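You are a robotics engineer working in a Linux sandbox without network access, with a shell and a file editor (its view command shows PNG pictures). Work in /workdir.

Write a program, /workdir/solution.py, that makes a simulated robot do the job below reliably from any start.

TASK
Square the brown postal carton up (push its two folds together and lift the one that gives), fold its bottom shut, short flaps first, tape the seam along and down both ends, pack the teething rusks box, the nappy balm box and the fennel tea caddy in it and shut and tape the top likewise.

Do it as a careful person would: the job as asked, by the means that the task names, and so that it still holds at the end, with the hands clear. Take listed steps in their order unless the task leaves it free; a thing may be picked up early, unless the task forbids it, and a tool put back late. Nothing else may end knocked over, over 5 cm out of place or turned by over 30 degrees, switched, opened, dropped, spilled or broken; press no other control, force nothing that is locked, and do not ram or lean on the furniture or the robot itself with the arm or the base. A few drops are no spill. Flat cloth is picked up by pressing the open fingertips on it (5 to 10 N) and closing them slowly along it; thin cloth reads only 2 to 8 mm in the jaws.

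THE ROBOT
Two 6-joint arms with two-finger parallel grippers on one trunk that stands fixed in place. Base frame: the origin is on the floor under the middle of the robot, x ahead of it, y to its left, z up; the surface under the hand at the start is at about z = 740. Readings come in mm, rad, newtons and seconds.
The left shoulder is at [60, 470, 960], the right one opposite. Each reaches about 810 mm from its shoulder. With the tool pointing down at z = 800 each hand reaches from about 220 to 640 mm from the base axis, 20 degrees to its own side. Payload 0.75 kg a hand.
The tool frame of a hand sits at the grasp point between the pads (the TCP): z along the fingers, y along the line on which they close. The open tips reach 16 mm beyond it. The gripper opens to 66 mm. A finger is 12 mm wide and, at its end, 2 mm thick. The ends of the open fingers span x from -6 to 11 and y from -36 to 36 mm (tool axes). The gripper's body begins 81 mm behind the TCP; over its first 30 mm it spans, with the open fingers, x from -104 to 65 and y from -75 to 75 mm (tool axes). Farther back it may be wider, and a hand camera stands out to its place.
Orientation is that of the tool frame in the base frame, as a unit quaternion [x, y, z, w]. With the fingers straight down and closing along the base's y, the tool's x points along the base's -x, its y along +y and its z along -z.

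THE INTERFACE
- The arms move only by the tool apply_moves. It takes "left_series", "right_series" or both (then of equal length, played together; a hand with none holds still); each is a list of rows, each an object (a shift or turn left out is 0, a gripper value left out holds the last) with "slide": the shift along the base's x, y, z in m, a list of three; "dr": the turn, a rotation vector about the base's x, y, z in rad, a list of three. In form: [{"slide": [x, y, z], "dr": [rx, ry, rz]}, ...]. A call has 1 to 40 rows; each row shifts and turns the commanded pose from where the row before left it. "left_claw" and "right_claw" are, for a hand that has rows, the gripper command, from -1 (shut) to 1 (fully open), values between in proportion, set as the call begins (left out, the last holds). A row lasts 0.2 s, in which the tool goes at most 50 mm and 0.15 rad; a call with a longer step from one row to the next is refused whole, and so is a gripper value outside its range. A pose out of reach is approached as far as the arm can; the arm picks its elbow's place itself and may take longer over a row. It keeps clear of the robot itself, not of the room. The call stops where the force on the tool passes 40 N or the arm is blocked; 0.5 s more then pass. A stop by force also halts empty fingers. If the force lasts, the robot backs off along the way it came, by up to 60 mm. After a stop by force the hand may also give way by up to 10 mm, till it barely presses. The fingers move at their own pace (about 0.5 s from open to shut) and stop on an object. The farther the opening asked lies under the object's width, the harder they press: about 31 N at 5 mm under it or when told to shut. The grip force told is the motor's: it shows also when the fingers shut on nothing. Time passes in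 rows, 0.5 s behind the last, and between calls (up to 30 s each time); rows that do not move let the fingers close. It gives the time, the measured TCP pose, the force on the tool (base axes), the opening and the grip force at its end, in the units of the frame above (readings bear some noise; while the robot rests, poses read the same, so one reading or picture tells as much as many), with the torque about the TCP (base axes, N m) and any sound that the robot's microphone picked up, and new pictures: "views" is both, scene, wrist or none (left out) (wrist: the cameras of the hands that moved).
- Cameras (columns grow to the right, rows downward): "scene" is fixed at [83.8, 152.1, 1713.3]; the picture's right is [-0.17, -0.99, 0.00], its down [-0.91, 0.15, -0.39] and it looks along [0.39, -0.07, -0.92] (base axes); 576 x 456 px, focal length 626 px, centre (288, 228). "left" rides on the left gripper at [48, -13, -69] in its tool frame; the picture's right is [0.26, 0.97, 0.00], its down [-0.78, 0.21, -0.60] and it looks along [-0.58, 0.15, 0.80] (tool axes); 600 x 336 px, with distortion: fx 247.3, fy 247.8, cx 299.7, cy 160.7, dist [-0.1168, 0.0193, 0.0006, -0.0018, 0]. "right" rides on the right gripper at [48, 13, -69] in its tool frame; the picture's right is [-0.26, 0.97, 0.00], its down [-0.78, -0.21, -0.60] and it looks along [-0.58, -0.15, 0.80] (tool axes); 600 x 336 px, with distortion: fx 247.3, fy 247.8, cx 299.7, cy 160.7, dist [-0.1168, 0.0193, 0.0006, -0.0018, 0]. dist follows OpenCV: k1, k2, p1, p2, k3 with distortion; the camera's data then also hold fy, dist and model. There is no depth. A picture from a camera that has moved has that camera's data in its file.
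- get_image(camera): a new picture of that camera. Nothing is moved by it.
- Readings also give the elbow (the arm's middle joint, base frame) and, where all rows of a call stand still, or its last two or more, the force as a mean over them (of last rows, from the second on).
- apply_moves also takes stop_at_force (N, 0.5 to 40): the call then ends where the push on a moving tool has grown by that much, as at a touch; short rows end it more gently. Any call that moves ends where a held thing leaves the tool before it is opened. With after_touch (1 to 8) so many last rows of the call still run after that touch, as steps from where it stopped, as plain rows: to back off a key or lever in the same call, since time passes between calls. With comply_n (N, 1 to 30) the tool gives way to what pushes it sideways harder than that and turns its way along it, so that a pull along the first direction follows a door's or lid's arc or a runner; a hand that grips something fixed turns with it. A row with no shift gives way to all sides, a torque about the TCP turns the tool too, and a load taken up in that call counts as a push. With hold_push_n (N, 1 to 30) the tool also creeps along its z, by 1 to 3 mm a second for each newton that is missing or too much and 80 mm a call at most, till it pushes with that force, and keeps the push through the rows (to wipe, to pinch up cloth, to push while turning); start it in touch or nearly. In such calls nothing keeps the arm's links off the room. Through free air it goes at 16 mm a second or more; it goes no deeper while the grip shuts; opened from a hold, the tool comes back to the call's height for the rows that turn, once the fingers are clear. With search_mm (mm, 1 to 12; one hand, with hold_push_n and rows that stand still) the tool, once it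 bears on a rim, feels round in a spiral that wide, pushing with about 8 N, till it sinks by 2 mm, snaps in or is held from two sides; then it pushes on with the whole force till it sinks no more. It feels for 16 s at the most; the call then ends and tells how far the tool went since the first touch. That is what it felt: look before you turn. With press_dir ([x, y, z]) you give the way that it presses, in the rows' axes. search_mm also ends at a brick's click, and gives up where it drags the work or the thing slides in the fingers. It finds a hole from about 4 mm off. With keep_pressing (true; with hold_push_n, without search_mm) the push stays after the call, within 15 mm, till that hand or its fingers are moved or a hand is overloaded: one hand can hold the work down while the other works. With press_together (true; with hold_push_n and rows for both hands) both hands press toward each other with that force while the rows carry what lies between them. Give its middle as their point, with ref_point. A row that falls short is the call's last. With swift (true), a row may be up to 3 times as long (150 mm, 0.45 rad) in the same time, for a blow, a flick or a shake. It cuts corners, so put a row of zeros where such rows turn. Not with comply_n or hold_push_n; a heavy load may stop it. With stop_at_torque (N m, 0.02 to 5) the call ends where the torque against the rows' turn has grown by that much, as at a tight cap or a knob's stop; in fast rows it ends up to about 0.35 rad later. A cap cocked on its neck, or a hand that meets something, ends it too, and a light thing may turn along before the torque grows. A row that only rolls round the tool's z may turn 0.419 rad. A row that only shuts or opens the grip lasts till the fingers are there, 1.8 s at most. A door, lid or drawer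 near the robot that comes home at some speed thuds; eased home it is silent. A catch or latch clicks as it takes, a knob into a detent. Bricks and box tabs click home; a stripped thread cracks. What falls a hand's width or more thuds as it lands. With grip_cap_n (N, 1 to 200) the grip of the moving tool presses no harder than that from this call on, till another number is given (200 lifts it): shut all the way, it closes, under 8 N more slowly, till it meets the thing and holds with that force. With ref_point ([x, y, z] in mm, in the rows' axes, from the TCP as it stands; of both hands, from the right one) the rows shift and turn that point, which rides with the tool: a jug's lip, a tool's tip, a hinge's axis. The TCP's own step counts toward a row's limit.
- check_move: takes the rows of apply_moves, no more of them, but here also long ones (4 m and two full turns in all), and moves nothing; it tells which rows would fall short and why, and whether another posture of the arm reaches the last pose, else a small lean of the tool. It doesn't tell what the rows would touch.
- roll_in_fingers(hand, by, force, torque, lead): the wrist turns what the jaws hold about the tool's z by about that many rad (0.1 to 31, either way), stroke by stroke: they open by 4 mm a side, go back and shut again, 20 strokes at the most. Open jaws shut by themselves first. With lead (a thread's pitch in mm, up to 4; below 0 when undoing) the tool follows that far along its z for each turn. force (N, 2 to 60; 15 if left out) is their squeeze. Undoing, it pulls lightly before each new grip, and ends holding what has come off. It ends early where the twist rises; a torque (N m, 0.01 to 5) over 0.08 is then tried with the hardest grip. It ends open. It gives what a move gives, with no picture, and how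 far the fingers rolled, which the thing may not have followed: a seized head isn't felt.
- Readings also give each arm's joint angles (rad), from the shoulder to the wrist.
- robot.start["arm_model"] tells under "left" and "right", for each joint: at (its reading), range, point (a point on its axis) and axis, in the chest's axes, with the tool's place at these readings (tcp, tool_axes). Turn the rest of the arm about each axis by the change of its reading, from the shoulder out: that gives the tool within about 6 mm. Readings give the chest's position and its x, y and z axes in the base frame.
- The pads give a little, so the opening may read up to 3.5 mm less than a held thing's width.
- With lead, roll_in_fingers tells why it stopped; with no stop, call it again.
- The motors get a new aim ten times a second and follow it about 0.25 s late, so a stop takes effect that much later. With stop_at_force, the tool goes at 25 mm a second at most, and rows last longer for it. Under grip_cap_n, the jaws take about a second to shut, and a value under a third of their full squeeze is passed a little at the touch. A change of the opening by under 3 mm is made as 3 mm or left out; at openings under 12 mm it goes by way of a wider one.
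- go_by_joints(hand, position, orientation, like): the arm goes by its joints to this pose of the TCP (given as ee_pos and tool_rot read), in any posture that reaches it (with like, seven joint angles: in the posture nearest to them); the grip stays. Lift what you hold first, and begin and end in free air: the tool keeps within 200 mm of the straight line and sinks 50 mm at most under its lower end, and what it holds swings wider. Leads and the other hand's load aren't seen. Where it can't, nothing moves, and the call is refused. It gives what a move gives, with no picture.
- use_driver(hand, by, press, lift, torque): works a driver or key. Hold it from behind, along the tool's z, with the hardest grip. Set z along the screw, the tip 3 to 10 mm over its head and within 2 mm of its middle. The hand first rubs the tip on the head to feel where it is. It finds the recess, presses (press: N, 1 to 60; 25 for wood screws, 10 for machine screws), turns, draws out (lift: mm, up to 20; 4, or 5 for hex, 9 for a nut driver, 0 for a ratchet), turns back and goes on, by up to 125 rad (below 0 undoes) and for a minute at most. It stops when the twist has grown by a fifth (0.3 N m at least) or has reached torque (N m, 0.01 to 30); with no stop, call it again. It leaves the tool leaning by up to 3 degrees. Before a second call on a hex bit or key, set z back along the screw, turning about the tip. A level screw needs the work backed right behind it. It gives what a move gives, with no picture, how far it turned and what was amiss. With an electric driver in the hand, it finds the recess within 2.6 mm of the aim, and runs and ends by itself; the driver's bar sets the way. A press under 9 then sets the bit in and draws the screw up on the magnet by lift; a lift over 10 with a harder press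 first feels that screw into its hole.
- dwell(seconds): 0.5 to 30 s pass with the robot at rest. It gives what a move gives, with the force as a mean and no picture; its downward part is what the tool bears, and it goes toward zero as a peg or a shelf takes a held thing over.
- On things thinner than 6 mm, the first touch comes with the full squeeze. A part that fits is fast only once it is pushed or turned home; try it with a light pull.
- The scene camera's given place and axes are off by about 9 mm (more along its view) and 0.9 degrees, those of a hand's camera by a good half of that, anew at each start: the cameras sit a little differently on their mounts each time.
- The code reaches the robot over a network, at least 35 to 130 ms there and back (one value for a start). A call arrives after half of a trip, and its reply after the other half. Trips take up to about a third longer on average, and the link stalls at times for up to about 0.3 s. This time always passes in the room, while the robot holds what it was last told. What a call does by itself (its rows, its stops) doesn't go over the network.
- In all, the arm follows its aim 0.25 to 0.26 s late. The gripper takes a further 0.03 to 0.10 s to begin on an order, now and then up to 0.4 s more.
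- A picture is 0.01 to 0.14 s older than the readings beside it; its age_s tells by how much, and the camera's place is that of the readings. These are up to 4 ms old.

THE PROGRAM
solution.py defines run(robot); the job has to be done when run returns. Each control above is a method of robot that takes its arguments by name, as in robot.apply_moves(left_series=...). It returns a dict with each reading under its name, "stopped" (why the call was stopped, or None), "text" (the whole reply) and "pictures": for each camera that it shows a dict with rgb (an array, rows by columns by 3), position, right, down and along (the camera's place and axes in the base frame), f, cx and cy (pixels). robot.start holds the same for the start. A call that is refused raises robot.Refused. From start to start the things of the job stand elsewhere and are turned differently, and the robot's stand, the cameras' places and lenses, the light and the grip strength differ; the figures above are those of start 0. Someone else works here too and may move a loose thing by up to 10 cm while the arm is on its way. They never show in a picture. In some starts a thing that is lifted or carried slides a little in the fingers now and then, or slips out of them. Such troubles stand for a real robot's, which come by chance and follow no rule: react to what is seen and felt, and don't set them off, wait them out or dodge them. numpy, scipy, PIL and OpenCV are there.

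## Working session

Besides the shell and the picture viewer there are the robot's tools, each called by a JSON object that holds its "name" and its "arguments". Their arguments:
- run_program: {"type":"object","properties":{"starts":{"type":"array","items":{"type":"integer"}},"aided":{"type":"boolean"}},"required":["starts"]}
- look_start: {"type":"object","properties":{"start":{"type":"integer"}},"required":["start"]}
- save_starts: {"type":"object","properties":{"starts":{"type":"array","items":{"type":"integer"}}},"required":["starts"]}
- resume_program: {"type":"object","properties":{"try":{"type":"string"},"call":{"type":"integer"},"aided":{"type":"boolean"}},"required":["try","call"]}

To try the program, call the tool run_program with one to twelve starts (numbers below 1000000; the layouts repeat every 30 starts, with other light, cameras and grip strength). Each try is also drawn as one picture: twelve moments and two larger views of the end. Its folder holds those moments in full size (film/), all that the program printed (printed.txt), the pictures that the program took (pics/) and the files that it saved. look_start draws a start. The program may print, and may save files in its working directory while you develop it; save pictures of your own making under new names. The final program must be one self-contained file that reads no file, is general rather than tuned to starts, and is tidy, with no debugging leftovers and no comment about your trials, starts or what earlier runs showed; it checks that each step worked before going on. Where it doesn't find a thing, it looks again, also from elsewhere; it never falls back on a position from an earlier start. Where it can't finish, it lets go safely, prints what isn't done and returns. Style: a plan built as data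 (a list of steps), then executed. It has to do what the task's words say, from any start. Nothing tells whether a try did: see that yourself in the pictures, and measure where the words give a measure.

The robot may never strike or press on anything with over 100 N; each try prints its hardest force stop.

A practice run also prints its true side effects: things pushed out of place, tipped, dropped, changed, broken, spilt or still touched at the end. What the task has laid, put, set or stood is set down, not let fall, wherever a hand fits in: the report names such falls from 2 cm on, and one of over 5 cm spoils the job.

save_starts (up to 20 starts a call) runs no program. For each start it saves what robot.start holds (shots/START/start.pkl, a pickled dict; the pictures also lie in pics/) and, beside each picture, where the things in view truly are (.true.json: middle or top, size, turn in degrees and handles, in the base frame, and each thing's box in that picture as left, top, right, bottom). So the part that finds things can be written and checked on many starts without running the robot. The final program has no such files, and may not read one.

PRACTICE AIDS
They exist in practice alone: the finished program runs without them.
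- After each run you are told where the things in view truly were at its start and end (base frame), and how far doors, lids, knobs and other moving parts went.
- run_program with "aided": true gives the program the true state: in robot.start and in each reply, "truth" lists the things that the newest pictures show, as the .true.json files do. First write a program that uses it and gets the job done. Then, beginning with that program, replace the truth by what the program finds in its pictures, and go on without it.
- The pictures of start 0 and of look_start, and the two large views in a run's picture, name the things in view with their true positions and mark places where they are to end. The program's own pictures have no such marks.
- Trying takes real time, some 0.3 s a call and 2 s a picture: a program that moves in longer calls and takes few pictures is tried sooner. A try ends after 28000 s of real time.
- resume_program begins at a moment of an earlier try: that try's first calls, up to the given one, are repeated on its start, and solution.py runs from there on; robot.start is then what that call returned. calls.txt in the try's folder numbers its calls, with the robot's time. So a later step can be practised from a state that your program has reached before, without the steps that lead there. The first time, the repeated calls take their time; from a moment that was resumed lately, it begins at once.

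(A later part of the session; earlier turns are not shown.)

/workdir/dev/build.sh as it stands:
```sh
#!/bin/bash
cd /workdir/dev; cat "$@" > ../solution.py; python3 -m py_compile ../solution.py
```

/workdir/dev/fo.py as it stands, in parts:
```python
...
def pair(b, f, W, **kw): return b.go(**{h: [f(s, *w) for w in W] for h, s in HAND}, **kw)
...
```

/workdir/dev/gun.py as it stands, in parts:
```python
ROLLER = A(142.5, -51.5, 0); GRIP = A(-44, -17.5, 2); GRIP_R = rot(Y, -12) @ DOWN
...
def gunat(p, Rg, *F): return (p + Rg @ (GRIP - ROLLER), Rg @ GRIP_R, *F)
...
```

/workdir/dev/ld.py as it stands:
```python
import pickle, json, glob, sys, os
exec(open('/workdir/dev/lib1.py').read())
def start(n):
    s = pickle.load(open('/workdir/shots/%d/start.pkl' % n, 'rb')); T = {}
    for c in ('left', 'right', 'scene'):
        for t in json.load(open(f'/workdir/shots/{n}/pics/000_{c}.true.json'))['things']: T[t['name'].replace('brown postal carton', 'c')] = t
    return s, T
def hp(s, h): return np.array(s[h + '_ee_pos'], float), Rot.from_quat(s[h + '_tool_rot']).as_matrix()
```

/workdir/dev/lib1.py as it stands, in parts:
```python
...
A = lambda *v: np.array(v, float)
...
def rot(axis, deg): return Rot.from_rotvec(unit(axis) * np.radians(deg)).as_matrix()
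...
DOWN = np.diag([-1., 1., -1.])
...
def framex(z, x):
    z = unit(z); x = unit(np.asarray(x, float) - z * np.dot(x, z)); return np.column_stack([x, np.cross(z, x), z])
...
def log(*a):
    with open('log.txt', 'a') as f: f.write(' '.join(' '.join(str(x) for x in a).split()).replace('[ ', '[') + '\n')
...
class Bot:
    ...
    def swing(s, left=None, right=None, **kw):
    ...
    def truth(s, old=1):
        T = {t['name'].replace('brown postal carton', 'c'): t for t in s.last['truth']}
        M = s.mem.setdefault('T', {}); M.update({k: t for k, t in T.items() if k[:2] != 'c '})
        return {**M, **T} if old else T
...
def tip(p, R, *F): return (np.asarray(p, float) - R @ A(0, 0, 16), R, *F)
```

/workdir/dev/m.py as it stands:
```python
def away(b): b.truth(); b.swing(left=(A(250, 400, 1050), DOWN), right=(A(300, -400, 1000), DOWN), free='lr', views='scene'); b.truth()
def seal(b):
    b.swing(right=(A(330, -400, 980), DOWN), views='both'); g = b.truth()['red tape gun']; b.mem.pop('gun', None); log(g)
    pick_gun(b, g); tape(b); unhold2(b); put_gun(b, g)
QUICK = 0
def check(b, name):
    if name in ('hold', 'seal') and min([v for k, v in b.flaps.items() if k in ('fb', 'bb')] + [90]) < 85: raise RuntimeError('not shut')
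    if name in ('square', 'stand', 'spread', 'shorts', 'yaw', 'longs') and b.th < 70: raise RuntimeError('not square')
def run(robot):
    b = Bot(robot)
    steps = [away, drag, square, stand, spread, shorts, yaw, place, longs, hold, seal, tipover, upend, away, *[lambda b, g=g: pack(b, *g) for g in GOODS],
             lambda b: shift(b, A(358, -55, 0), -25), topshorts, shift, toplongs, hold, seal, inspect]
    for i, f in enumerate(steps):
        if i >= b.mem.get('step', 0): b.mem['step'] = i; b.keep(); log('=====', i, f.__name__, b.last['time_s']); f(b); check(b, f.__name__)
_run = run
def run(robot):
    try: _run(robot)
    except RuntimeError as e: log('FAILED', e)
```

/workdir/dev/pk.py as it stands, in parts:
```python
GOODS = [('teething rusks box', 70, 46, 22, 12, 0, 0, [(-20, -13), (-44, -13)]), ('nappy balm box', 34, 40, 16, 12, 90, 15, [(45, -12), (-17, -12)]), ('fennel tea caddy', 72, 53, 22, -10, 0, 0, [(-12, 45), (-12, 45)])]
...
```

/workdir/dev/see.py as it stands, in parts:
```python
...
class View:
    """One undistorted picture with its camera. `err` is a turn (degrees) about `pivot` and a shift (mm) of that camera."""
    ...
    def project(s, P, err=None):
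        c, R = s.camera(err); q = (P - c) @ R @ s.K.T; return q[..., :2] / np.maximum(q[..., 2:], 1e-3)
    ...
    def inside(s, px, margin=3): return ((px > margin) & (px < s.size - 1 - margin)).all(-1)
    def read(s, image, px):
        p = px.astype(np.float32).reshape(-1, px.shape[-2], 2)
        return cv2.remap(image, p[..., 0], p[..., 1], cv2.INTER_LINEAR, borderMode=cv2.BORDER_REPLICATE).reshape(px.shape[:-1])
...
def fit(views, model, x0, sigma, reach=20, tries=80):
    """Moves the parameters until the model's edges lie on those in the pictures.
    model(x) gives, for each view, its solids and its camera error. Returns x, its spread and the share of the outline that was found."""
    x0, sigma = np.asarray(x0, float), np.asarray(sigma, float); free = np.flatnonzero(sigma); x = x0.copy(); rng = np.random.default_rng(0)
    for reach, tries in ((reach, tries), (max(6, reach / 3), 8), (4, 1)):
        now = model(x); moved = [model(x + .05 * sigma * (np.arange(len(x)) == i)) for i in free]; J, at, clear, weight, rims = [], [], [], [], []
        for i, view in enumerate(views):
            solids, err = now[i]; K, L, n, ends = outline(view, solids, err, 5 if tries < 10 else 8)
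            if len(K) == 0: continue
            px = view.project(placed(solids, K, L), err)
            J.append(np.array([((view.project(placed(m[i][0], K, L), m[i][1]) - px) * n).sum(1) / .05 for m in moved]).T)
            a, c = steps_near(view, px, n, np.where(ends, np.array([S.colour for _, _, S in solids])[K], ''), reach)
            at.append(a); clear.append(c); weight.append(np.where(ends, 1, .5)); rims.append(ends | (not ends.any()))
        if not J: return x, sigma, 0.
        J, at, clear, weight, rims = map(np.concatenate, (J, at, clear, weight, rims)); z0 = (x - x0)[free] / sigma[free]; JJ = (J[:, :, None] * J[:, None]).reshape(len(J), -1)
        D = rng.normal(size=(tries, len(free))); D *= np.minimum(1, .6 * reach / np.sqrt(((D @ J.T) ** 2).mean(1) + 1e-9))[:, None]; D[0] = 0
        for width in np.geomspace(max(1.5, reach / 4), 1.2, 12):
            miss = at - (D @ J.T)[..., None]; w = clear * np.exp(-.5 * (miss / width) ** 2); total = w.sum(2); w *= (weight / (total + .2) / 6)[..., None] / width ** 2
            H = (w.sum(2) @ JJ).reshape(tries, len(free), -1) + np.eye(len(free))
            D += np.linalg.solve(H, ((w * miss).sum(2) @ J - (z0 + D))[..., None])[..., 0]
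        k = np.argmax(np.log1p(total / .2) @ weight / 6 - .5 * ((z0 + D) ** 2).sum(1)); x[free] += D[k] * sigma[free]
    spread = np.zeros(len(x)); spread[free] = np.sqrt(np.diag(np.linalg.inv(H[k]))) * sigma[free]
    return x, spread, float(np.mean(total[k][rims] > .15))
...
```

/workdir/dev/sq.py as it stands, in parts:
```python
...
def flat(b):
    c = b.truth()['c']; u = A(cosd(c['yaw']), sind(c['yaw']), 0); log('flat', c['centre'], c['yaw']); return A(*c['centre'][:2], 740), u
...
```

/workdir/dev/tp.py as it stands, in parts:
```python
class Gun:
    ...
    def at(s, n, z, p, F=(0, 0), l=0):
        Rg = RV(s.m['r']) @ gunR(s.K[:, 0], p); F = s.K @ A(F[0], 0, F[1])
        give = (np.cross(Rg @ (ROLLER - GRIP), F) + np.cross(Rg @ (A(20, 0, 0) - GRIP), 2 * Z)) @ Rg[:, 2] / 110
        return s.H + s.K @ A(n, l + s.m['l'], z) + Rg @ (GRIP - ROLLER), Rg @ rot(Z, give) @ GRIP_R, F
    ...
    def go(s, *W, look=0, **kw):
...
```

```bash
cd /workdir; cat > /tmp/t3.py <<'E'
exec(open('/workdir/dev/vt.py').read())
for n in range(20):
    s,T=start(n); v=View(s['pictures']['scene'])
    ys=np.arange(-700,700,10.); 
    def span(x,z): 
        k=v.inside(v.project(np.c_[0*ys+x,ys,0*ys+z])); return '%4d..%3d'%(ys[k].min(),ys[k].max()) if k.any() else 'none'
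    print(n,v.c.round().astype(int),'f',int(v.K[0,0]),'mm/px %.1f'%(np.linalg.norm(v.c-A(400,0,740))/v.K[0,0]),'table',span(250,770),span(600,770),'z1100',span(250,1100),span(500,1100),'L',A(*s['left_ee_pos']).astype(int),'R',A(*s['right_ee_pos']).astype(int))
E
python3 /tmp/t3.py
```

```text
0 [  84  152 1713] f 626 mm/px 1.7 table -310..540 -440..540 z1100 -170..400 -260..400 L [ 323  334 1089] R [349 -46 978]
1 [ 289   -5 1765] f 425 mm/px 2.4 table -680..690 -590..690 z1100 -460..460 -400..580 L [ 330  255 1064] R [ 285  -36 1027]
2 [ 266   14 1743] f 480 mm/px 2.1 table -560..600 -500..690 z1100 -360..400 -320..480 L [ 367  396 1091] R [349 -47 978]
3 [ 317   23 1779] f 481 mm/px 2.2 table -560..610 -610..610 z1100 -360..410 -400..420 L [ 402  391 1091] R [349 -42 979]
4 [ 208  191 1733] f 496 mm/px 2.1 table -480..550 -700..610 z1100 -260..450 -450..450 L [ 360  326 1081] R [ 285  -37 1038]
5 [ 259  -82 1773] f 531 mm/px 2.0 table -600..450 -590..540 z1100 -430..270 -420..340 L [ 296  193 1104] R [350 -39 978]
6 [ 315 -230 1777] f 603 mm/px 1.8 table -320..410 -580..470 z1100 -260..170 -470..240 L [ 312  278 1074] R [ 286  -36 1033]
7 [ 207  248 1754] f 493 mm/px 2.1 table -630..420 -700..620 z1100 -350..380 -380..480 L [ 407  429 1028] R [350 -34 978]
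8 [  10  -17 2067] f 626 mm/px 2.2 table -560..630 -560..690 z1100 -420..480 -420..560 L [ 393  326 1081] R [351 -19 978]
9 [ 548  700 1451] f 527 mm/px 1.9 table -700..420 -700..370 z1100 -280..400 -310..540 L [ 333  252 1056] R [348 -56 979]
10 [ 232  210 1771] f 453 mm/px 2.4 table -700..430 -700..670 z1100 -600..360 -390..500 L [ 388  351 1062] R [351 -20 978]
11 [ 274 -109 1795] f 553 mm/px 1.9 table -630..430 -570..570 z1100 -460..250 -420..350 L [ 377  283 1082] R [ 283  -56 1068]
12 [  70  -94 2089] f 626 mm/px 2.2 table -630..630 -560..690 z1100 -480..470 -430..600 L [ 376  323 1013] R [ 283  -53 1056]
13 [ 194  -47 1776] f 481 mm/px 2.2 table -620..570 -600..670 z1100 -430..370 -410..440 L [ 331  254 1067] R [345 -67 978]
14 [ 180   70 1784] f 500 mm/px 2.1 table -480..660 -490..690 z1100 -300..470 -310..530 L [ 361  320 1107] R [352   8 978]
15 [  75    7 1679] f 539 mm/px 1.8 table -420..560 -410..690 z1100 -260..390 -250..500 L [ 385  312 1022] R [351 -21 978]
16 [ 233   96 1793] f 513 mm/px 2.1 table -480..640 -600..620 z1100 -290..460 -380..440 L [ 333  328 1014] R [ 288   -4 1039]
17 [ 261  300 1794] f 475 mm/px 2.3 table -700..410 -640..570 z1100 -440..370 -330..480 L [ 429  404 1041] R [ 286  -30 1061]
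18 [ 234 -178 1709] f 599 mm/px 1.7 table -230..410 -460..660 z1100 -220..200 -340..330 L [ 414  317 1061] R [ 287  -26 1054]
19 [   6  414 1562] f 563 mm/px 1.8 table -700..320 -700..430 z1100 -440..460 -200..340 L [ 448  340 1031] R [ 348  -53 1009]
```

```bash
cd /workdir/dev; grep -n "(-116, 10, 31" ../runs/074_start3/log.txt | head -1 | cut -c1-60; sed -n '148,152p' ../runs/074_start3/calls.txt; cp m.py /tmp/m_full.py; cat > e6.py <<'E'
def run(robot):
    b = Bot(robot); g = Gun(b); g.m['off'] = -3
    g.go((-116, 10, 30), (-125, 16, 28), (-143, 12, 28)); g.go((-143, -6, 28), look=1)
    for F in (2, 3, 4, 5, 6, 7, 8, 9.5, 11): g.go((-135, -6, 28, (F, 0)))
    for z in (-18, -30): g.go((-135, z, 28, (8, -1)))
E
cp FILES /tmp/FILES; echo "$(cat /tmp/FILES) e6.py" > FILES; ./R 074 150; cp /tmp/FILES FILES
```

```text
39:33 (-116, 10, 31, (-1.5, -6)) kin [-135 -2 -11] 38 true [
148 408.1 s apply_moves
149 411.3 s apply_moves
150 414.5 s apply_moves
151 417.9 s apply_moves
152 419.9 s apply_moves
```

{"name": "resume_program", "arguments": {"try": "074_start3", "call": 150, "aided": true}}

```text
start 3: the program ran to its end; ended at 435 s after 13 calls; force stops 0; side effects: parcel front bottom is still touched; parcel gun is still touched; picture: runs/075_start3/film.png
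truly, at the start (base frame, mm): brown postal carton middle [441.0, 16.0, 742.0], turned -91.0 degrees; teething rusks box middle [494.0, 307.0, 779.0], turned -87.0 degrees; brown postal carton inside top [397.0, 17.0, 828.0], turned -91.0 degrees; nappy balm box middle [319.0, 299.0, 761.0], turned -83.0 degrees; fennel tea caddy middle [407.0, 303.0, 780.0], turned -87.0 degrees; brown postal carton front bottom flap middle [348.0, 18.0, 742.0], turned to 0.0 degrees (shut 90.0, open 0.0); brown postal carton left bottom flap middle [352.0, 53.0, 749.0], turned to 0.0 degrees (shut 90.0, open 0.0); brown postal carton back bottom flap middle [345.0, -152.0, 752.0], turned to 0.0 degrees (shut 90.0, open 0.0); brown postal carton left wall middle [442.0, 52.0, 749.0], turned to 2.0 degrees (shut 90.0, open 0.0); brown postal carton back wall middle [439.0, -153.0, 752.0], turned to 178.0 degrees (shut 90.0, open 0.0); brown postal carton front top flap middle [535.0, 15.0, 742.0], turned to 0.0 degrees (shut 90.0, open 0.0); brown postal carton left top flap middle [532.0, 50.0, 749.0], turned to 0.0 degrees (shut 90.0, open 0.0); brown postal carton back top flap middle [533.0, -155.0, 752.0], turned to 0.0 degrees (shut 90.0, open 0.0); cream goods tray middle [409.0, 303.0, 747.0], turned -87.0 degrees; red tape gun middle [460.0, -416.0, 769.0], turned 31.0 degrees
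truly, at the end (base frame, mm): brown postal carton middle [363.0, 27.0, 876.0], turned -169.0 degrees; teething rusks box middle [494.0, 307.0, 779.0], turned -87.0 degrees; brown postal carton inside top [379.0, -58.0, 921.0], turned -169.0 degrees; nappy balm box middle [319.0, 299.0, 761.0], turned -83.0 degrees; fennel tea caddy middle [407.0, 303.0, 780.0], turned -87.0 degrees; brown postal carton front bottom flap middle [371.0, -15.0, 926.0], turned to 90.5 degrees (shut 90.0, open 0.0); red tape gun middle [162.0, -100.0, 992.0], turned 4.0 degrees; brown postal carton right bottom flap middle [300.0, -74.0, 918.0], turned to 96.7 degrees (shut 90.0, open 0.0); brown postal carton left bottom flap middle [455.0, -43.0, 917.0], turned to 97.7 degrees (shut 90.0, open 0.0); brown postal carton back bottom flap middle [383.0, -102.0, 927.0], turned to 90.3 degrees (shut 90.0, open 0.0); brown postal carton right wall middle [258.0, -81.0, 876.0], turned to 88.6 degrees (shut 90.0, open 0.0); brown postal carton left wall middle [497.0, -36.0, 876.0], turned to 88.6 degrees (shut 90.0, open 0.0); brown postal carton back wall middle [391.0, -144.0, 876.0], turned to 91.4 degrees (shut 90.0, open 0.0); cream goods tray middle [409.0, 303.0, 747.0], turned -87.0 degrees
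truly, parts that move: brown postal carton front bottom flap turns from 90 (shut) to 0 (open) degrees: 0 at the start, 0 to 90.6 on the way, 90.5 at the end; brown postal carton left bottom flap turns from 90 (shut) to 0 (open) degrees: 0 at the start, 0 to 97.8 on the way, 97.7 at the end; brown postal carton back bottom flap turns from 90 (shut) to 0 (open) degrees: 0 at the start, 0 to 90.5 on the way, 90.3 at the end; brown postal carton left wall turns from 90 (shut) to 0 (open) degrees: 2 at the start, 2 to 88.6 on the way, 88.6 at the end; brown postal carton back wall turns from 90 (shut) to 0 (open) degrees: 178 at the start, 91.4 to 178 on the way, 91.4 at the end; brown postal carton front top flap turns from 90 (shut) to 0 (open) degrees: 0 at the start, 0 to 0 on the way, 0 at the end; brown postal carton left top flap turns from 90 (shut) to 0 (open) degrees: 0 at the start, 0 to 0 on the way, 0 at the end; brown postal carton back top flap turns from 90 (shut) to 0 (open) degrees: 0 at the start, 0 to 0 on the way, 0 at the end
```

```bash
cd /workdir; dev/L | cut -c1-150
```

```text
1 (-143, 12, 28) kin [-143 2 14] 28 true [-145 -1 8] 29 ax [-1 1] F [4 10 -6] T 0.27 w 21.8 D191
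2 (-143, -6, 28) kin [-142 3 -6] 28 true [-144 0 -12] 29 ax [-1 1] F [1 0 1] T 0.31 w 21.8 D181
3 (-135, -6, 28, (2, 0)) kin [-132 5 1] 26 true [-135 2 -8] 28 ax [-1 0] F [-5 -6 -6] T 0.59 w 21.9 D185
4 (-135, -6, 28, (3, 0)) kin [-129 2 3] 25 true [-135 -1 -11] 29 ax [-1 1] F [-2 5 -3] T 0.68 w 22.3 D183
5 (-135, -6, 28, (4, 0)) kin [-124 -2 5] 24 true [-136 -3 -17] 31 ax [-2 2] F [-1 1 0] T 0.67 w 23.0 D181
6 (-135, -6, 28, (5, 0)) kin [-120 0 8] 23 true [-136 -3 -19] 32 ax [-1 3] F [-3 -9 -1] T 0.67 w 23.5 D183
7 (-135, -6, 28, (6, 0)) kin [-117 1 13] 22 true [-136 -4 -19] 32 ax [-1 3] F [-4 -8 -3] T 0.72 w 24.0 D185
8 (-135, -6, 28, (7, 0)) kin [-115 2 14] 21 true [-138 -3 -22] 33 ax [-1 3] F [-5 -8 -3] T 0.84 w 24.1 D185 rip
9 (-135, -6, 28, (8, 0)) kin [-112 2 19] 20 true [-135 -3 -21] 33 ax [-1 4] F [-6 -6 0] T 0.97 w 24.8 D186 rip
10 (-135, -6, 28, (9.5, 0)) kin [-108 2 23] 18 true [-137 -2 -24] 34 ax [-2 4] F [-4 -1 0] T 0.96 w 25.7 D186
11 (-135, -6, 28, (11, 0)) kin [-103 0 25] 17 true [-136 -4 -27] 35 ax [-2 5] F [-5 -4 1] T 1.03 w 26.4 D186
12 (-135, -18, 28, (8, -1)) kin [-105 -4 -2] 20 true [-140 -9 -53] 38 ax [0 5] F [0 1 2] T 0.34 w 26.5 D180
13 (-135, -30, 28, (8, -1)) kin [-102 -3 -12] 19 true [-138 -8 -64] 38 ax [0 5] F [0 0 3] T 0.35 w 26.5 D178
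```

```bash
cd /workdir/dev
cat > e7.py <<'E'
def run(robot):
    b = Bot(robot); b.truth()
    b.swing(left=(A(250, 400, 1050), DOWN), right=(A(300, -400, 1000), DOWN), free='lr', views='scene', left_claw=-1, right_claw=-1, tail=2); b.truth(); log('grip', b.last['left_grasp_force'], b.last['right_grasp_force'])
    b.go(left=(A(280, 300, 1000), DOWN), right=(A(300, -380, 1000), DOWN), free='lr', views='wrist', left_claw=1, right_claw=1, tail=3); T = b.truth()
    g = T['red tape gun']; Rg = rot(Z, g['yaw']); p = A(*g['centre']) + Rg @ ROLLER
    for k, (name, H, W, deep, lean, turn, off, path) in enumerate(GOODS):
        t = T[name]; M0 = rot(Z, t['yaw'] % 180 - 90 if 'caddy' not in name else 0); B = A(*t['centre'][:2], 744)
        R = rot(X, -lean) @ framex(-Z, Y); at = lambda p, M: tip(p + M @ A(0, off, H - deep), M @ R)
        for up in (130, 50):
            b.go(left=at(B + up * Z, M0), **(dict(right=gunat(p + (up + 15) * Z, Rg)) if k == 0 else {}), free='lr', tail=2, views='wrist'); b.truth()
        b.go(left=at(B + 150 * Z, M0), right=(A(300, -380, 1000), DOWN))
    C, u = flat(b); K = np.column_stack([u, np.cross(Z, u), Z])
    f = lambda s, up: tip(C + K @ A(85 - 110 * s, 0, 12 + up), K @ framex(-Z, -Y))
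    for up in (200, 80): pair(b, f, [(up,)], free='lr', tail=2, views='wrist' if up > 100 else 'both'); b.truth()
E
./build.sh $(cat FILES) e7.py; cd ..; python3 dev/dry.py 071 1 | tail -3
```

```text
!! reach left [441.4 41. 968. ]
Traceback (most recent call last):
  File "/workdir/dev/dry.py", line 26, in <module>
    try: M['run'](R())
         ~~~~~~~~^^^^^
  File "/workdir/solution.py", line 534, in run
    for up in (200, 80): pair(b, f, [(up,)], free='lr', tail=2, views='wrist' if up > 100 else 'both'); b.truth()
                         ~~~~^^^^^^^^^^^^^^^^^^^^^^^^^^^^^^^^^^^^^^^^^^^^^^^^^^^^^^^^^^^^^^^^^^^^^^^^^
  File "/workdir/solution.py", line 283, in pair
    def pair(b, f, W, **kw): return b.go(**{h: [f(s, *w) for w in W] for h, s in HAND}, **kw)
                                    ~~~~^^^^^^^^^^^^^^^^^^^^^^^^^^^^^^^^^^^^^^^^^^^^^^^^^^^^^
  File "/workdir/solution.py", line 95, in go
    if q1 is None: log('!! reach', tag, h, p); raise RuntimeError('reach ' + tag)
                                               ^^^^^^^^^^^^^^^^^^^^^^^^^^^^^^^^^^
RuntimeError: reach 
```

{"name": "run_program", "arguments": {"starts": [30,31,34,36,37,39,42,43,48,49], "aided": true}}

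```text
start 30: the program ran to its end; ended at 29 s after 13 calls; force stops 0; side effects: none; picture: runs/076_start30/film.png
truly, at the start (base frame, mm): brown postal carton middle [447.0, 34.0, 742.0], turned -96.0 degrees; teething rusks box middle [491.0, 326.0, 779.0], turned -80.0 degrees; brown postal carton inside top [403.0, 39.0, 828.0], turned -96.0 degrees; nappy balm box middle [319.0, 297.0, 761.0], turned -76.0 degrees; fennel tea caddy middle [405.0, 312.0, 780.0], turned -80.0 degrees; brown postal carton back bottom flap middle [337.0, -125.0, 752.0], turned to 0.0 degrees (shut 90.0, open 0.0); brown postal carton front bottom flap middle [354.0, 44.0, 742.0], turned to 0.0 degrees (shut 90.0, open 0.0); brown postal carton left bottom flap middle [361.0, 78.0, 749.0], turned to 0.0 degrees (shut 90.0, open 0.0); brown postal carton back wall middle [430.0, -135.0, 752.0], turned to 178.0 degrees (shut 90.0, open 0.0); brown postal carton left wall middle [451.0, 69.0, 749.0], turned to 2.0 degrees (shut 90.0, open 0.0); brown postal carton back top flap middle [524.0, -144.0, 752.0], turned to 0.0 degrees (shut 90.0, open 0.0); brown postal carton front top flap middle [541.0, 25.0, 742.0], turned to 0.0 degrees (shut 90.0, open 0.0); brown postal carton left top flap middle [540.0, 61.0, 749.0], turned to 0.0 degrees (shut 90.0, open 0.0); cream goods tray middle [407.0, 312.0, 747.0], turned -80.0 degrees; red tape gun middle [412.0, -336.0, 769.0], turned 5.0 degrees; postal carton leaflet middle [751.0, 47.0, 873.0], turned -89.0 degrees
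truly, at the end (base frame, mm): teething rusks box middle [491.0, 326.0, 779.0], turned -80.0 degrees; brown postal carton inside top [403.0, 39.0, 828.0], turned -96.0 degrees; nappy balm box middle [319.0, 297.0, 761.0], turned -76.0 degrees; fennel tea caddy middle [405.0, 312.0, 780.0], turned -80.0 degrees; brown postal carton back wall middle [430.0, -135.0, 752.0], turned to 178.0 degrees (shut 90.0, open 0.0); brown postal carton left wall middle [451.0, 69.0, 749.0], turned to 2.0 degrees (shut 90.0, open 0.0); brown postal carton left bottom flap middle [361.0, 78.0, 749.0], turned to 0.0 degrees (shut 90.0, open 0.0); brown postal carton left top flap middle [540.0, 61.0, 749.0], turned to 0.0 degrees (shut 90.0, open 0.0); brown postal carton back bottom flap middle [337.0, -125.0, 752.0], turned to 0.0 degrees (shut 90.0, open 0.0); brown postal carton back top flap middle [524.0, -144.0, 752.0], turned to 0.0 degrees (shut 90.0, open 0.0); brown postal carton front bottom flap middle [354.0, 44.0, 742.0], turned to 0.0 degrees (shut 90.0, open 0.0); brown postal carton front top flap middle [541.0, 25.0, 742.0], turned to 0.0 degrees (shut 90.0, open 0.0); red tape gun middle [412.0, -336.0, 769.0], turned 5.0 degrees; cream goods tray middle [407.0, 312.0, 747.0], turned -80.0 degrees; postal carton leaflet middle [751.0, 47.0, 873.0], turned -89.0 degrees
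truly, parts that move: brown postal carton back bottom flap turns from 90 (shut) to 0 (open) degrees: 0 at the start, 0 to 0 on the way, 0 at the end; brown postal carton front bottom flap turns from 90 (shut) to 0 (open) degrees: 0 at the start, 0 to 0 on the way, 0 at the end; brown postal carton left bottom flap turns from 90 (shut) to 0 (open) degrees: 0 at the start, 0 to 0 on the way, 0 at the end; brown postal carton back wall turns from 90 (shut) to 0 (open) degrees: 178 at the start, 178 to 178 on the way, 178 at the end; brown postal carton left wall turns from 90 (shut) to 0 (open) degrees: 2 at the start, 2 to 2 on the way, 2 at the end; brown postal carton back top flap turns from 90 (shut) to 0 (open) degrees: 0 at the start, 0 to 0 on the way, 0 at the end; brown postal carton front top flap turns from 90 (shut) to 0 (open) degrees: 0 at the start, 0 to 0 on the way, 0 at the end; brown postal carton left top flap turns from 90 (shut) to 0 (open) degrees: 0 at the start, 0 to 0 on the way, 0 at the end

start 31: the program ran to its end; ended at 30 s after 13 calls; force stops 0; side effects: none; picture: runs/076_start31/film.png
truly, at the start (base frame, mm): teething rusks box middle [516.0, 367.0, 779.0], turned -68.0 degrees; brown postal carton inside top [337.0, 2.0, 828.0], turned -86.0 degrees; nappy balm box middle [354.0, 302.0, 761.0], turned -64.0 degrees; fennel tea caddy middle [436.0, 334.0, 780.0], turned -68.0 degrees; brown postal carton left bottom flap middle [289.0, 34.0, 749.0], turned to 0.0 degrees (shut 90.0, open 0.0); brown postal carton front bottom flap middle [288.0, -1.0, 742.0], turned to 0.0 degrees (shut 90.0, open 0.0); brown postal carton left wall middle [379.0, 40.0, 749.0], turned to 2.0 degrees (shut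 90.0, open 0.0); brown postal carton back bottom flap middle [300.0, -171.0, 752.0], turned to 0.0 degrees (shut 90.0, open 0.0); brown postal carton back wall middle [393.0, -164.0, 752.0], turned to 178.0 degrees (shut 90.0, open 0.0); brown postal carton left top flap middle [468.0, 47.0, 749.0], turned to 0.0 degrees (shut 90.0, open 0.0); cream goods tray middle [437.0, 335.0, 747.0], turned -68.0 degrees; brown postal carton front top flap middle [475.0, 12.0, 742.0], turned to 0.0 degrees (shut 90.0, open 0.0); brown postal carton back top flap middle [487.0, -157.0, 752.0], turned to 0.0 degrees (shut 90.0, open 0.0)
truly, at the end (base frame, mm): teething rusks box middle [516.0, 367.0, 779.0], turned -68.0 degrees; brown postal carton inside top [337.0, 2.0, 828.0], turned -86.0 degrees; nappy balm box middle [354.0, 302.0, 761.0], turned -64.0 degrees; fennel tea caddy middle [436.0, 334.0, 780.0], turned -68.0 degrees; brown postal carton back wall middle [393.0, -164.0, 752.0], turned to 178.0 degrees (shut 90.0, open 0.0); brown postal carton left wall middle [379.0, 40.0, 749.0], turned to 2.0 degrees (shut 90.0, open 0.0); brown postal carton left bottom flap middle [289.0, 34.0, 749.0], turned to 0.0 degrees (shut 90.0, open 0.0); brown postal carton back bottom flap middle [300.0, -171.0, 752.0], turned to 0.0 degrees (shut 90.0, open 0.0); brown postal carton back top flap middle [487.0, -157.0, 752.0], turned to 0.0 degrees (shut 90.0, open 0.0); brown postal carton left top flap middle [468.0, 47.0, 749.0], turned to 0.0 degrees (shut 90.0, open 0.0); brown postal carton front bottom flap middle [288.0, -1.0, 742.0], turned to 0.0 degrees (shut 90.0, open 0.0); brown postal carton front top flap middle [475.0, 12.0, 742.0], turned to 0.0 degrees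 (shut 90.0, open 0.0); red tape gun middle [466.0, -395.0, 769.0], turned 27.0 degrees; cream goods tray middle [437.0, 335.0, 747.0], turned -68.0 degrees
truly, parts that move: brown postal carton left bottom flap turns from 90 (shut) to 0 (open) degrees: 0 at the start, 0 to 0 on the way, 0 at the end; brown postal carton front bottom flap turns from 90 (shut) to 0 (open) degrees: 0 at the start, 0 to 0 on the way, 0 at the end; brown postal carton left wall turns from 90 (shut) to 0 (open) degrees: 2 at the start, 2 to 2 on the way, 2 at the end; brown postal carton back bottom flap turns from 90 (shut) to 0 (open) degrees: 0 at the start, 0 to 0 on the way, 0 at the end; brown postal carton back wall turns from 90 (shut) to 0 (open) degrees: 178 at the start, 178 to 178 on the way, 178 at the end; brown postal carton left top flap turns from 90 (shut) to 0 (open) degrees: 0 at the start, 0 to 0 on the way, 0 at the end; brown postal carton front top flap turns from 90 (shut) to 0 (open) degrees: 0 at the start, 0 to 0 on the way, 0 at the end; brown postal carton back top flap turns from 90 (shut) to 0 (open) degrees: 0 at the start, 0 to 0 on the way, 0 at the end

start 34: the program ran to its end; ended at 31 s after 13 calls; force stops 0; side effects: none; picture: runs/076_start34/film.png
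truly, at the start (base frame, mm): brown postal carton middle [378.0, 7.0, 742.0], turned -82.0 degrees; teething rusks box middle [567.0, 294.0, 779.0], turned -104.0 degrees; brown postal carton inside top [334.0, 1.0, 828.0], turned -82.0 degrees; nappy balm box middle [397.0, 336.0, 761.0], turned -100.0 degrees; fennel tea caddy middle [483.0, 315.0, 780.0], turned -104.0 degrees; brown postal carton front bottom flap middle [285.0, -6.0, 742.0], turned to 0.0 degrees (shut 90.0, open 0.0); brown postal carton left wall middle [373.0, 42.0, 749.0], turned to 2.0 degrees (shut 90.0, open 0.0); brown postal carton back wall middle [403.0, -161.0, 752.0], turned to 178.0 degrees (shut 90.0, open 0.0); brown postal carton left bottom flap middle [284.0, 29.0, 749.0], turned to 0.0 degrees (shut 90.0, open 0.0); brown postal carton back bottom flap middle [310.0, -174.0, 752.0], turned to 0.0 degrees (shut 90.0, open 0.0); brown postal carton front top flap middle [471.0, 21.0, 742.0], turned to 0.0 degrees (shut 90.0, open 0.0); brown postal carton left top flap middle [462.0, 55.0, 749.0], turned to 0.0 degrees (shut 90.0, open 0.0); brown postal carton back top flap middle [496.0, -147.0, 752.0], turned to 0.0 degrees (shut 90.0, open 0.0); cream goods tray middle [485.0, 314.0, 747.0], turned -104.0 degrees
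truly, at the end (base frame, mm): teething rusks box middle [567.0, 294.0, 779.0], turned -104.0 degrees; brown postal carton inside top [334.0, 1.0, 828.0], turned -82.0 degrees; nappy balm box middle [397.0, 336.0, 761.0], turned -100.0 degrees; fennel tea caddy middle [483.0, 315.0, 780.0], turned -104.0 degrees; brown postal carton left wall middle [373.0, 42.0, 749.0], turned to 2.0 degrees (shut 90.0, open 0.0); brown postal carton back wall middle [403.0, -161.0, 752.0], turned to 178.0 degrees (shut 90.0, open 0.0); brown postal carton left top flap middle [462.0, 55.0, 749.0], turned to 0.0 degrees (shut 90.0, open 0.0); brown postal carton left bottom flap middle [284.0, 29.0, 749.0], turned to 0.0 degrees (shut 90.0, open 0.0); brown postal carton back bottom flap middle [310.0, -174.0, 752.0], turned to 0.0 degrees (shut 90.0, open 0.0); brown postal carton back top flap middle [496.0, -147.0, 752.0], turned to 0.0 degrees (shut 90.0, open 0.0); brown postal carton front top flap middle [471.0, 21.0, 742.0], turned to 0.0 degrees (shut 90.0, open 0.0); brown postal carton front bottom flap middle [285.0, -6.0, 742.0], turned to 0.0 degrees (shut 90.0, open 0.0); red tape gun middle [546.0, -422.0, 769.0], turned 1.0 degrees; cream goods tray middle [485.0, 314.0, 747.0], turned -104.0 degrees; postal carton leaflet middle [778.0, -101.0, 873.0], turned -103.0 degrees
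truly, parts that move: brown postal carton front bottom flap turns from 90 (shut) to 0 (open) degrees: 0 at the start, 0 to 0 on the way, 0 at the end; brown postal carton left wall turns from 90 (shut) to 0 (open) degrees: 2 at the start, 2 to 2 on the way, 2 at the end; brown postal carton back wall turns from 90 (shut) to 0 (open) degrees: 178 at the start, 178 to 178 on the way, 178 at the end; brown postal carton left bottom flap turns from 90 (shut) to 0 (open) degrees: 0 at the start, 0 to 0 on the way, 0 at the end; brown postal carton back bottom flap turns from 90 (shut) to 0 (open) degrees: 0 at the start, 0 to 0 on the way, 0 at the end; brown postal carton front top flap turns from 90 (shut) to 0 (open) degrees: 0 at the start, 0 to 0 on the way, 0 at the end; brown postal carton left top flap turns from 90 (shut) to 0 (open) degrees: 0 at the start, 0 to 0 on the way, 0 at the end; brown postal carton back top flap turns from 90 (shut) to 0 (open) degrees: 0 at the start, 0 to 0 on the way, 0 at the end

start 36: the program ran to its end; ended at 30 s after 13 calls; force stops 0; side effects: none; picture: runs/076_start36/film.png
truly, at the start (base frame, mm): brown postal carton middle [406.0, -2.0, 742.0], turned -76.0 degrees; teething rusks box middle [555.0, 277.0, 779.0], turned -92.0 degrees; brown postal carton inside top [363.0, -13.0, 828.0], turned -76.0 degrees; nappy balm box middle [380.0, 282.0, 761.0], turned -88.0 degrees; fennel tea caddy middle [468.0, 279.0, 780.0], turned -92.0 degrees; brown postal carton front bottom flap middle [315.0, -25.0, 742.0], turned to 0.0 degrees (shut 90.0, open 0.0); cream goods tray middle [470.0, 279.0, 747.0], turned -92.0 degrees; brown postal carton left bottom flap middle [310.0, 10.0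, 749.0], turned to 0.0 degrees (shut 90.0, open 0.0); brown postal carton back bottom flap middle [356.0, -190.0, 752.0], turned to 0.0 degrees (shut 90.0, open 0.0); brown postal carton left wall middle [398.0, 32.0, 749.0], turned to 2.0 degrees (shut 90.0, open 0.0); brown postal carton back wall middle [447.0, -167.0, 752.0], turned to 178.0 degrees (shut 90.0, open 0.0); brown postal carton front top flap middle [497.0, 20.0, 742.0], turned to 0.0 degrees (shut 90.0, open 0.0); brown postal carton left top flap middle [485.0, 53.0, 749.0], turned to 0.0 degrees (shut 90.0, open 0.0); brown postal carton back top flap middle [538.0, -145.0, 752.0], turned to 0.0 degrees (shut 90.0, open 0.0); red tape gun middle [452.0, -404.0, 769.0], turned -16.0 degrees
truly, at the end (base frame, mm): teething rusks box middle [555.0, 277.0, 779.0], turned -92.0 degrees; brown postal carton inside top [363.0, -13.0, 828.0], turned -76.0 degrees; nappy balm box middle [380.0, 282.0, 761.0], turned -88.0 degrees; fennel tea caddy middle [468.0, 279.0, 780.0], turned -92.0 degrees; brown postal carton back wall middle [447.0, -167.0, 752.0], turned to 178.0 degrees (shut 90.0, open 0.0); brown postal carton left wall middle [398.0, 32.0, 749.0], turned to 2.0 degrees (shut 90.0, open 0.0); brown postal carton left bottom flap middle [310.0, 10.0, 749.0], turned to 0.0 degrees (shut 90.0, open 0.0); brown postal carton back top flap middle [538.0, -145.0, 752.0], turned to 0.0 degrees (shut 90.0, open 0.0); brown postal carton back bottom flap middle [356.0, -190.0, 752.0], turned to 0.0 degrees (shut 90.0, open 0.0); brown postal carton left top flap middle [485.0, 53.0, 749.0], turned to 0.0 degrees (shut 90.0, open 0.0); brown postal carton front bottom flap middle [315.0, -25.0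, 742.0], turned to 0.0 degrees (shut 90.0, open 0.0); brown postal carton front top flap middle [497.0, 20.0, 742.0], turned to 0.0 degrees (shut 90.0, open 0.0); red tape gun middle [452.0, -404.0, 769.0], turned -16.0 degrees; cream goods tray middle [470.0, 279.0, 747.0], turned -92.0 degrees; postal carton leaflet middle [836.0, -95.0, 873.0], turned -79.0 degrees
truly, parts that move: brown postal carton front bottom flap turns from 90 (shut) to 0 (open) degrees: 0 at the start, 0 to 0 on the way, 0 at the end; brown postal carton left bottom flap turns from 90 (shut) to 0 (open) degrees: 0 at the start, 0 to 0 on the way, 0 at the end; brown postal carton back bottom flap turns from 90 (shut) to 0 (open) degrees: 0 at the start, 0 to 0 on the way, 0 at the end; brown postal carton left wall turns from 90 (shut) to 0 (open) degrees: 2 at the start, 2 to 2 on the way, 2 at the end; brown postal carton back wall turns from 90 (shut) to 0 (open) degrees: 178 at the start, 178 to 178 on the way, 178 at the end; brown postal carton front top flap turns from 90 (shut) to 0 (open) degrees: 0 at the start, 0 to 0 on the way, 0 at the end; brown postal carton left top flap turns from 90 (shut) to 0 (open) degrees: 0 at the start, 0 to 0 on the way, 0 at the end; brown postal carton back top flap turns from 90 (shut) to 0 (open) degrees: 0 at the start, 0 to 0 on the way, 0 at the end

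start 37: the program ran to its end; ended at 30 s after 13 calls; force stops 0; side effects: none; picture: runs/076_start37/film.png
truly, at the start (base frame, mm): brown postal carton middle [397.0, 63.0, 742.0], turned -88.0 degrees; teething rusks box middle [491.0, 322.0, 779.0], turned -88.0 degrees; brown postal carton inside top [353.0, 61.0, 828.0], turned -88.0 degrees; nappy balm box middle [316.0, 317.0, 761.0], turned -84.0 degrees; fennel tea caddy middle [404.0, 319.0, 780.0], turned -88.0 degrees; brown postal carton front bottom flap middle [303.0, 59.0, 742.0], turned to 0.0 degrees (shut 90.0, open 0.0); brown postal carton back wall middle [403.0, -107.0, 752.0], turned to 178.0 degrees (shut 90.0, open 0.0); brown postal carton back bottom flap middle [310.0, -110.0, 752.0], turned to 0.0 degrees (shut 90.0, open 0.0); brown postal carton left bottom flap middle [306.0, 95.0, 749.0], turned to 0.0 degrees (shut 90.0, open 0.0); brown postal carton left wall middle [396.0, 98.0, 749.0], turned to 2.0 degrees (shut 90.0, open 0.0); brown postal carton front top flap middle [491.0, 66.0, 742.0], turned to 0.0 degrees (shut 90.0, open 0.0); brown postal carton back top flap middle [497.0, -104.0, 752.0], turned to 0.0 degrees (shut 90.0, open 0.0); brown postal carton left top flap middle [486.0, 101.0, 749.0], turned to 0.0 degrees (shut 90.0, open 0.0); cream goods tray middle [406.0, 319.0, 747.0], turned -88.0 degrees
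truly, at the end (base frame, mm): teething rusks box middle [491.0, 322.0, 779.0], turned -88.0 degrees; brown postal carton inside top [353.0, 61.0, 828.0], turned -88.0 degrees; nappy balm box middle [316.0, 317.0, 761.0], turned -84.0 degrees; fennel tea caddy middle [404.0, 319.0, 780.0], turned -88.0 degrees; brown postal carton back wall middle [403.0, -107.0, 752.0], turned to 178.0 degrees (shut 90.0, open 0.0); brown postal carton left wall middle [396.0, 98.0, 749.0], turned to 2.0 degrees (shut 90.0, open 0.0); brown postal carton left bottom flap middle [306.0, 95.0, 749.0], turned to 0.0 degrees (shut 90.0, open 0.0); brown postal carton back bottom flap middle [310.0, -110.0, 752.0], turned to 0.0 degrees (shut 90.0, open 0.0); brown postal carton left top flap middle [486.0, 101.0, 749.0], turned to 0.0 degrees (shut 90.0, open 0.0); brown postal carton back top flap middle [497.0, -104.0, 752.0], turned to 0.0 degrees (shut 90.0, open 0.0); brown postal carton front bottom flap middle [303.0, 59.0, 742.0], turned to 0.0 degrees (shut 90.0, open 0.0); brown postal carton front top flap middle [491.0, 66.0, 742.0], turned to 0.0 degrees (shut 90.0, open 0.0); cream goods tray middle [406.0, 319.0, 747.0], turned -88.0 degrees; red tape gun middle [464.0, -426.0, 769.0], turned -10.0 degrees
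truly, parts that move: brown postal carton front bottom flap turns from 90 (shut) to 0 (open) degrees: 0 at the start, 0 to 0 on the way, 0 at the end; brown postal carton back wall turns from 90 (shut) to 0 (open) degrees: 178 at the start, 178 to 178 on the way, 178 at the end; brown postal carton back bottom flap turns from 90 (shut) to 0 (open) degrees: 0 at the start, 0 to 0 on the way, 0 at the end; brown postal carton left bottom flap turns from 90 (shut) to 0 (open) degrees: 0 at the start, 0 to 0 on the way, 0 at the end; brown postal carton left wall turns from 90 (shut) to 0 (open) degrees: 2 at the start, 2 to 2 on the way, 2 at the end; brown postal carton front top flap turns from 90 (shut) to 0 (open) degrees: 0 at the start, 0 to 0 on the way, 0 at the end; brown postal carton back top flap turns from 90 (shut) to 0 (open) degrees: 0 at the start, 0 to 0 on the way, 0 at the end; brown postal carton left top flap turns from 90 (shut) to 0 (open) degrees: 0 at the start, 0 to 0 on the way, 0 at the end

start 39: the program ran to its end; ended at 31 s after 13 calls; force stops 0; side effects: none; picture: runs/076_start39/film.png
truly, at the start (base frame, mm): brown postal carton middle [406.0, 2.0, 742.0], turned -69.0 degrees; teething rusks box middle [574.0, 266.0, 779.0], turned -96.0 degrees; brown postal carton inside top [364.0, -14.0, 828.0], turned -69.0 degrees; nappy balm box middle [400.0, 284.0, 761.0], turned -92.0 degrees; fennel tea caddy middle [488.0, 275.0, 780.0], turned -96.0 degrees; brown postal carton front bottom flap middle [318.0, -31.0, 742.0], turned to 0.0 degrees (shut 90.0, open 0.0); brown postal carton left bottom flap middle [309.0, 3.0, 749.0], turned to 0.0 degrees (shut 90.0, open 0.0); brown postal carton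 back bottom flap middle [378.0, -190.0, 752.0], turned to 0.0 degrees (shut 90.0, open 0.0); brown postal carton left wall middle [393.0, 35.0, 749.0], turned to 2.0 degrees (shut 90.0, open 0.0); brown postal carton back wall middle [466.0, -157.0, 752.0], turned to 178.0 degrees (shut 90.0, open 0.0); brown postal carton left top flap middle [477.0, 67.0, 749.0], turned to 0.0 degrees (shut 90.0, open 0.0); brown postal carton front top flap middle [493.0, 36.0, 742.0], turned to 0.0 degrees (shut 90.0, open 0.0); brown postal carton back top flap middle [554.0, -123.0, 752.0], turned to 0.0 degrees (shut 90.0, open 0.0); cream goods tray middle [490.0, 275.0, 747.0], turned -96.0 degrees
truly, at the end (base frame, mm): teething rusks box middle [574.0, 266.0, 779.0], turned -96.0 degrees; brown postal carton inside top [364.0, -14.0, 828.0], turned -69.0 degrees; nappy balm box middle [400.0, 284.0, 761.0], turned -92.0 degrees; fennel tea caddy middle [488.0, 275.0, 780.0], turned -96.0 degrees; brown postal carton back wall middle [466.0, -157.0, 752.0], turned to 178.0 degrees (shut 90.0, open 0.0); brown postal carton left wall middle [393.0, 35.0, 749.0], turned to 2.0 degrees (shut 90.0, open 0.0); brown postal carton left bottom flap middle [309.0, 3.0, 749.0], turned to 0.0 degrees (shut 90.0, open 0.0); brown postal carton back top flap middle [554.0, -123.0, 752.0], turned to 0.0 degrees (shut 90.0, open 0.0); brown postal carton back bottom flap middle [378.0, -190.0, 752.0], turned to 0.0 degrees (shut 90.0, open 0.0); brown postal carton left top flap middle [477.0, 67.0, 749.0], turned to 0.0 degrees (shut 90.0, open 0.0); brown postal carton front bottom flap middle [318.0, -31.0, 742.0], turned to 0.0 degrees (shut 90.0, open 0.0); brown postal carton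 front top flap middle [493.0, 36.0, 742.0], turned to 0.0 degrees (shut 90.0, open 0.0); red tape gun middle [559.0, -392.0, 769.0], turned 22.0 degrees; cream goods tray middle [490.0, 275.0, 747.0], turned -96.0 degrees; postal carton leaflet middle [815.0, 76.0, 873.0], turned -111.0 degrees
truly, parts that move: brown postal carton front bottom flap turns from 90 (shut) to 0 (open) degrees: 0 at the start, 0 to 0 on the way, 0 at the end; brown postal carton left bottom flap turns from 90 (shut) to 0 (open) degrees: 0 at the start, 0 to 0 on the way, 0 at the end; brown postal carton back bottom flap turns from 90 (shut) to 0 (open) degrees: 0 at the start, 0 to 0 on the way, 0 at the end; brown postal carton left wall turns from 90 (shut) to 0 (open) degrees: 2 at the start, 2 to 2 on the way, 2 at the end; brown postal carton back wall turns from 90 (shut) to 0 (open) degrees: 178 at the start, 178 to 178 on the way, 178 at the end; brown postal carton left top flap turns from 90 (shut) to 0 (open) degrees: 0 at the start, 0 to 0 on the way, 0 at the end; brown postal carton front top flap turns from 90 (shut) to 0 (open) degrees: 0 at the start, 0 to 0 on the way, 0 at the end; brown postal carton back top flap turns from 90 (shut) to 0 (open) degrees: 0 at the start, 0 to 0 on the way, 0 at the end

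start 42: the program crashed; ended at 24 s after 11 calls; force stops 0; side effects: none; picture: runs/076_start42/film.png
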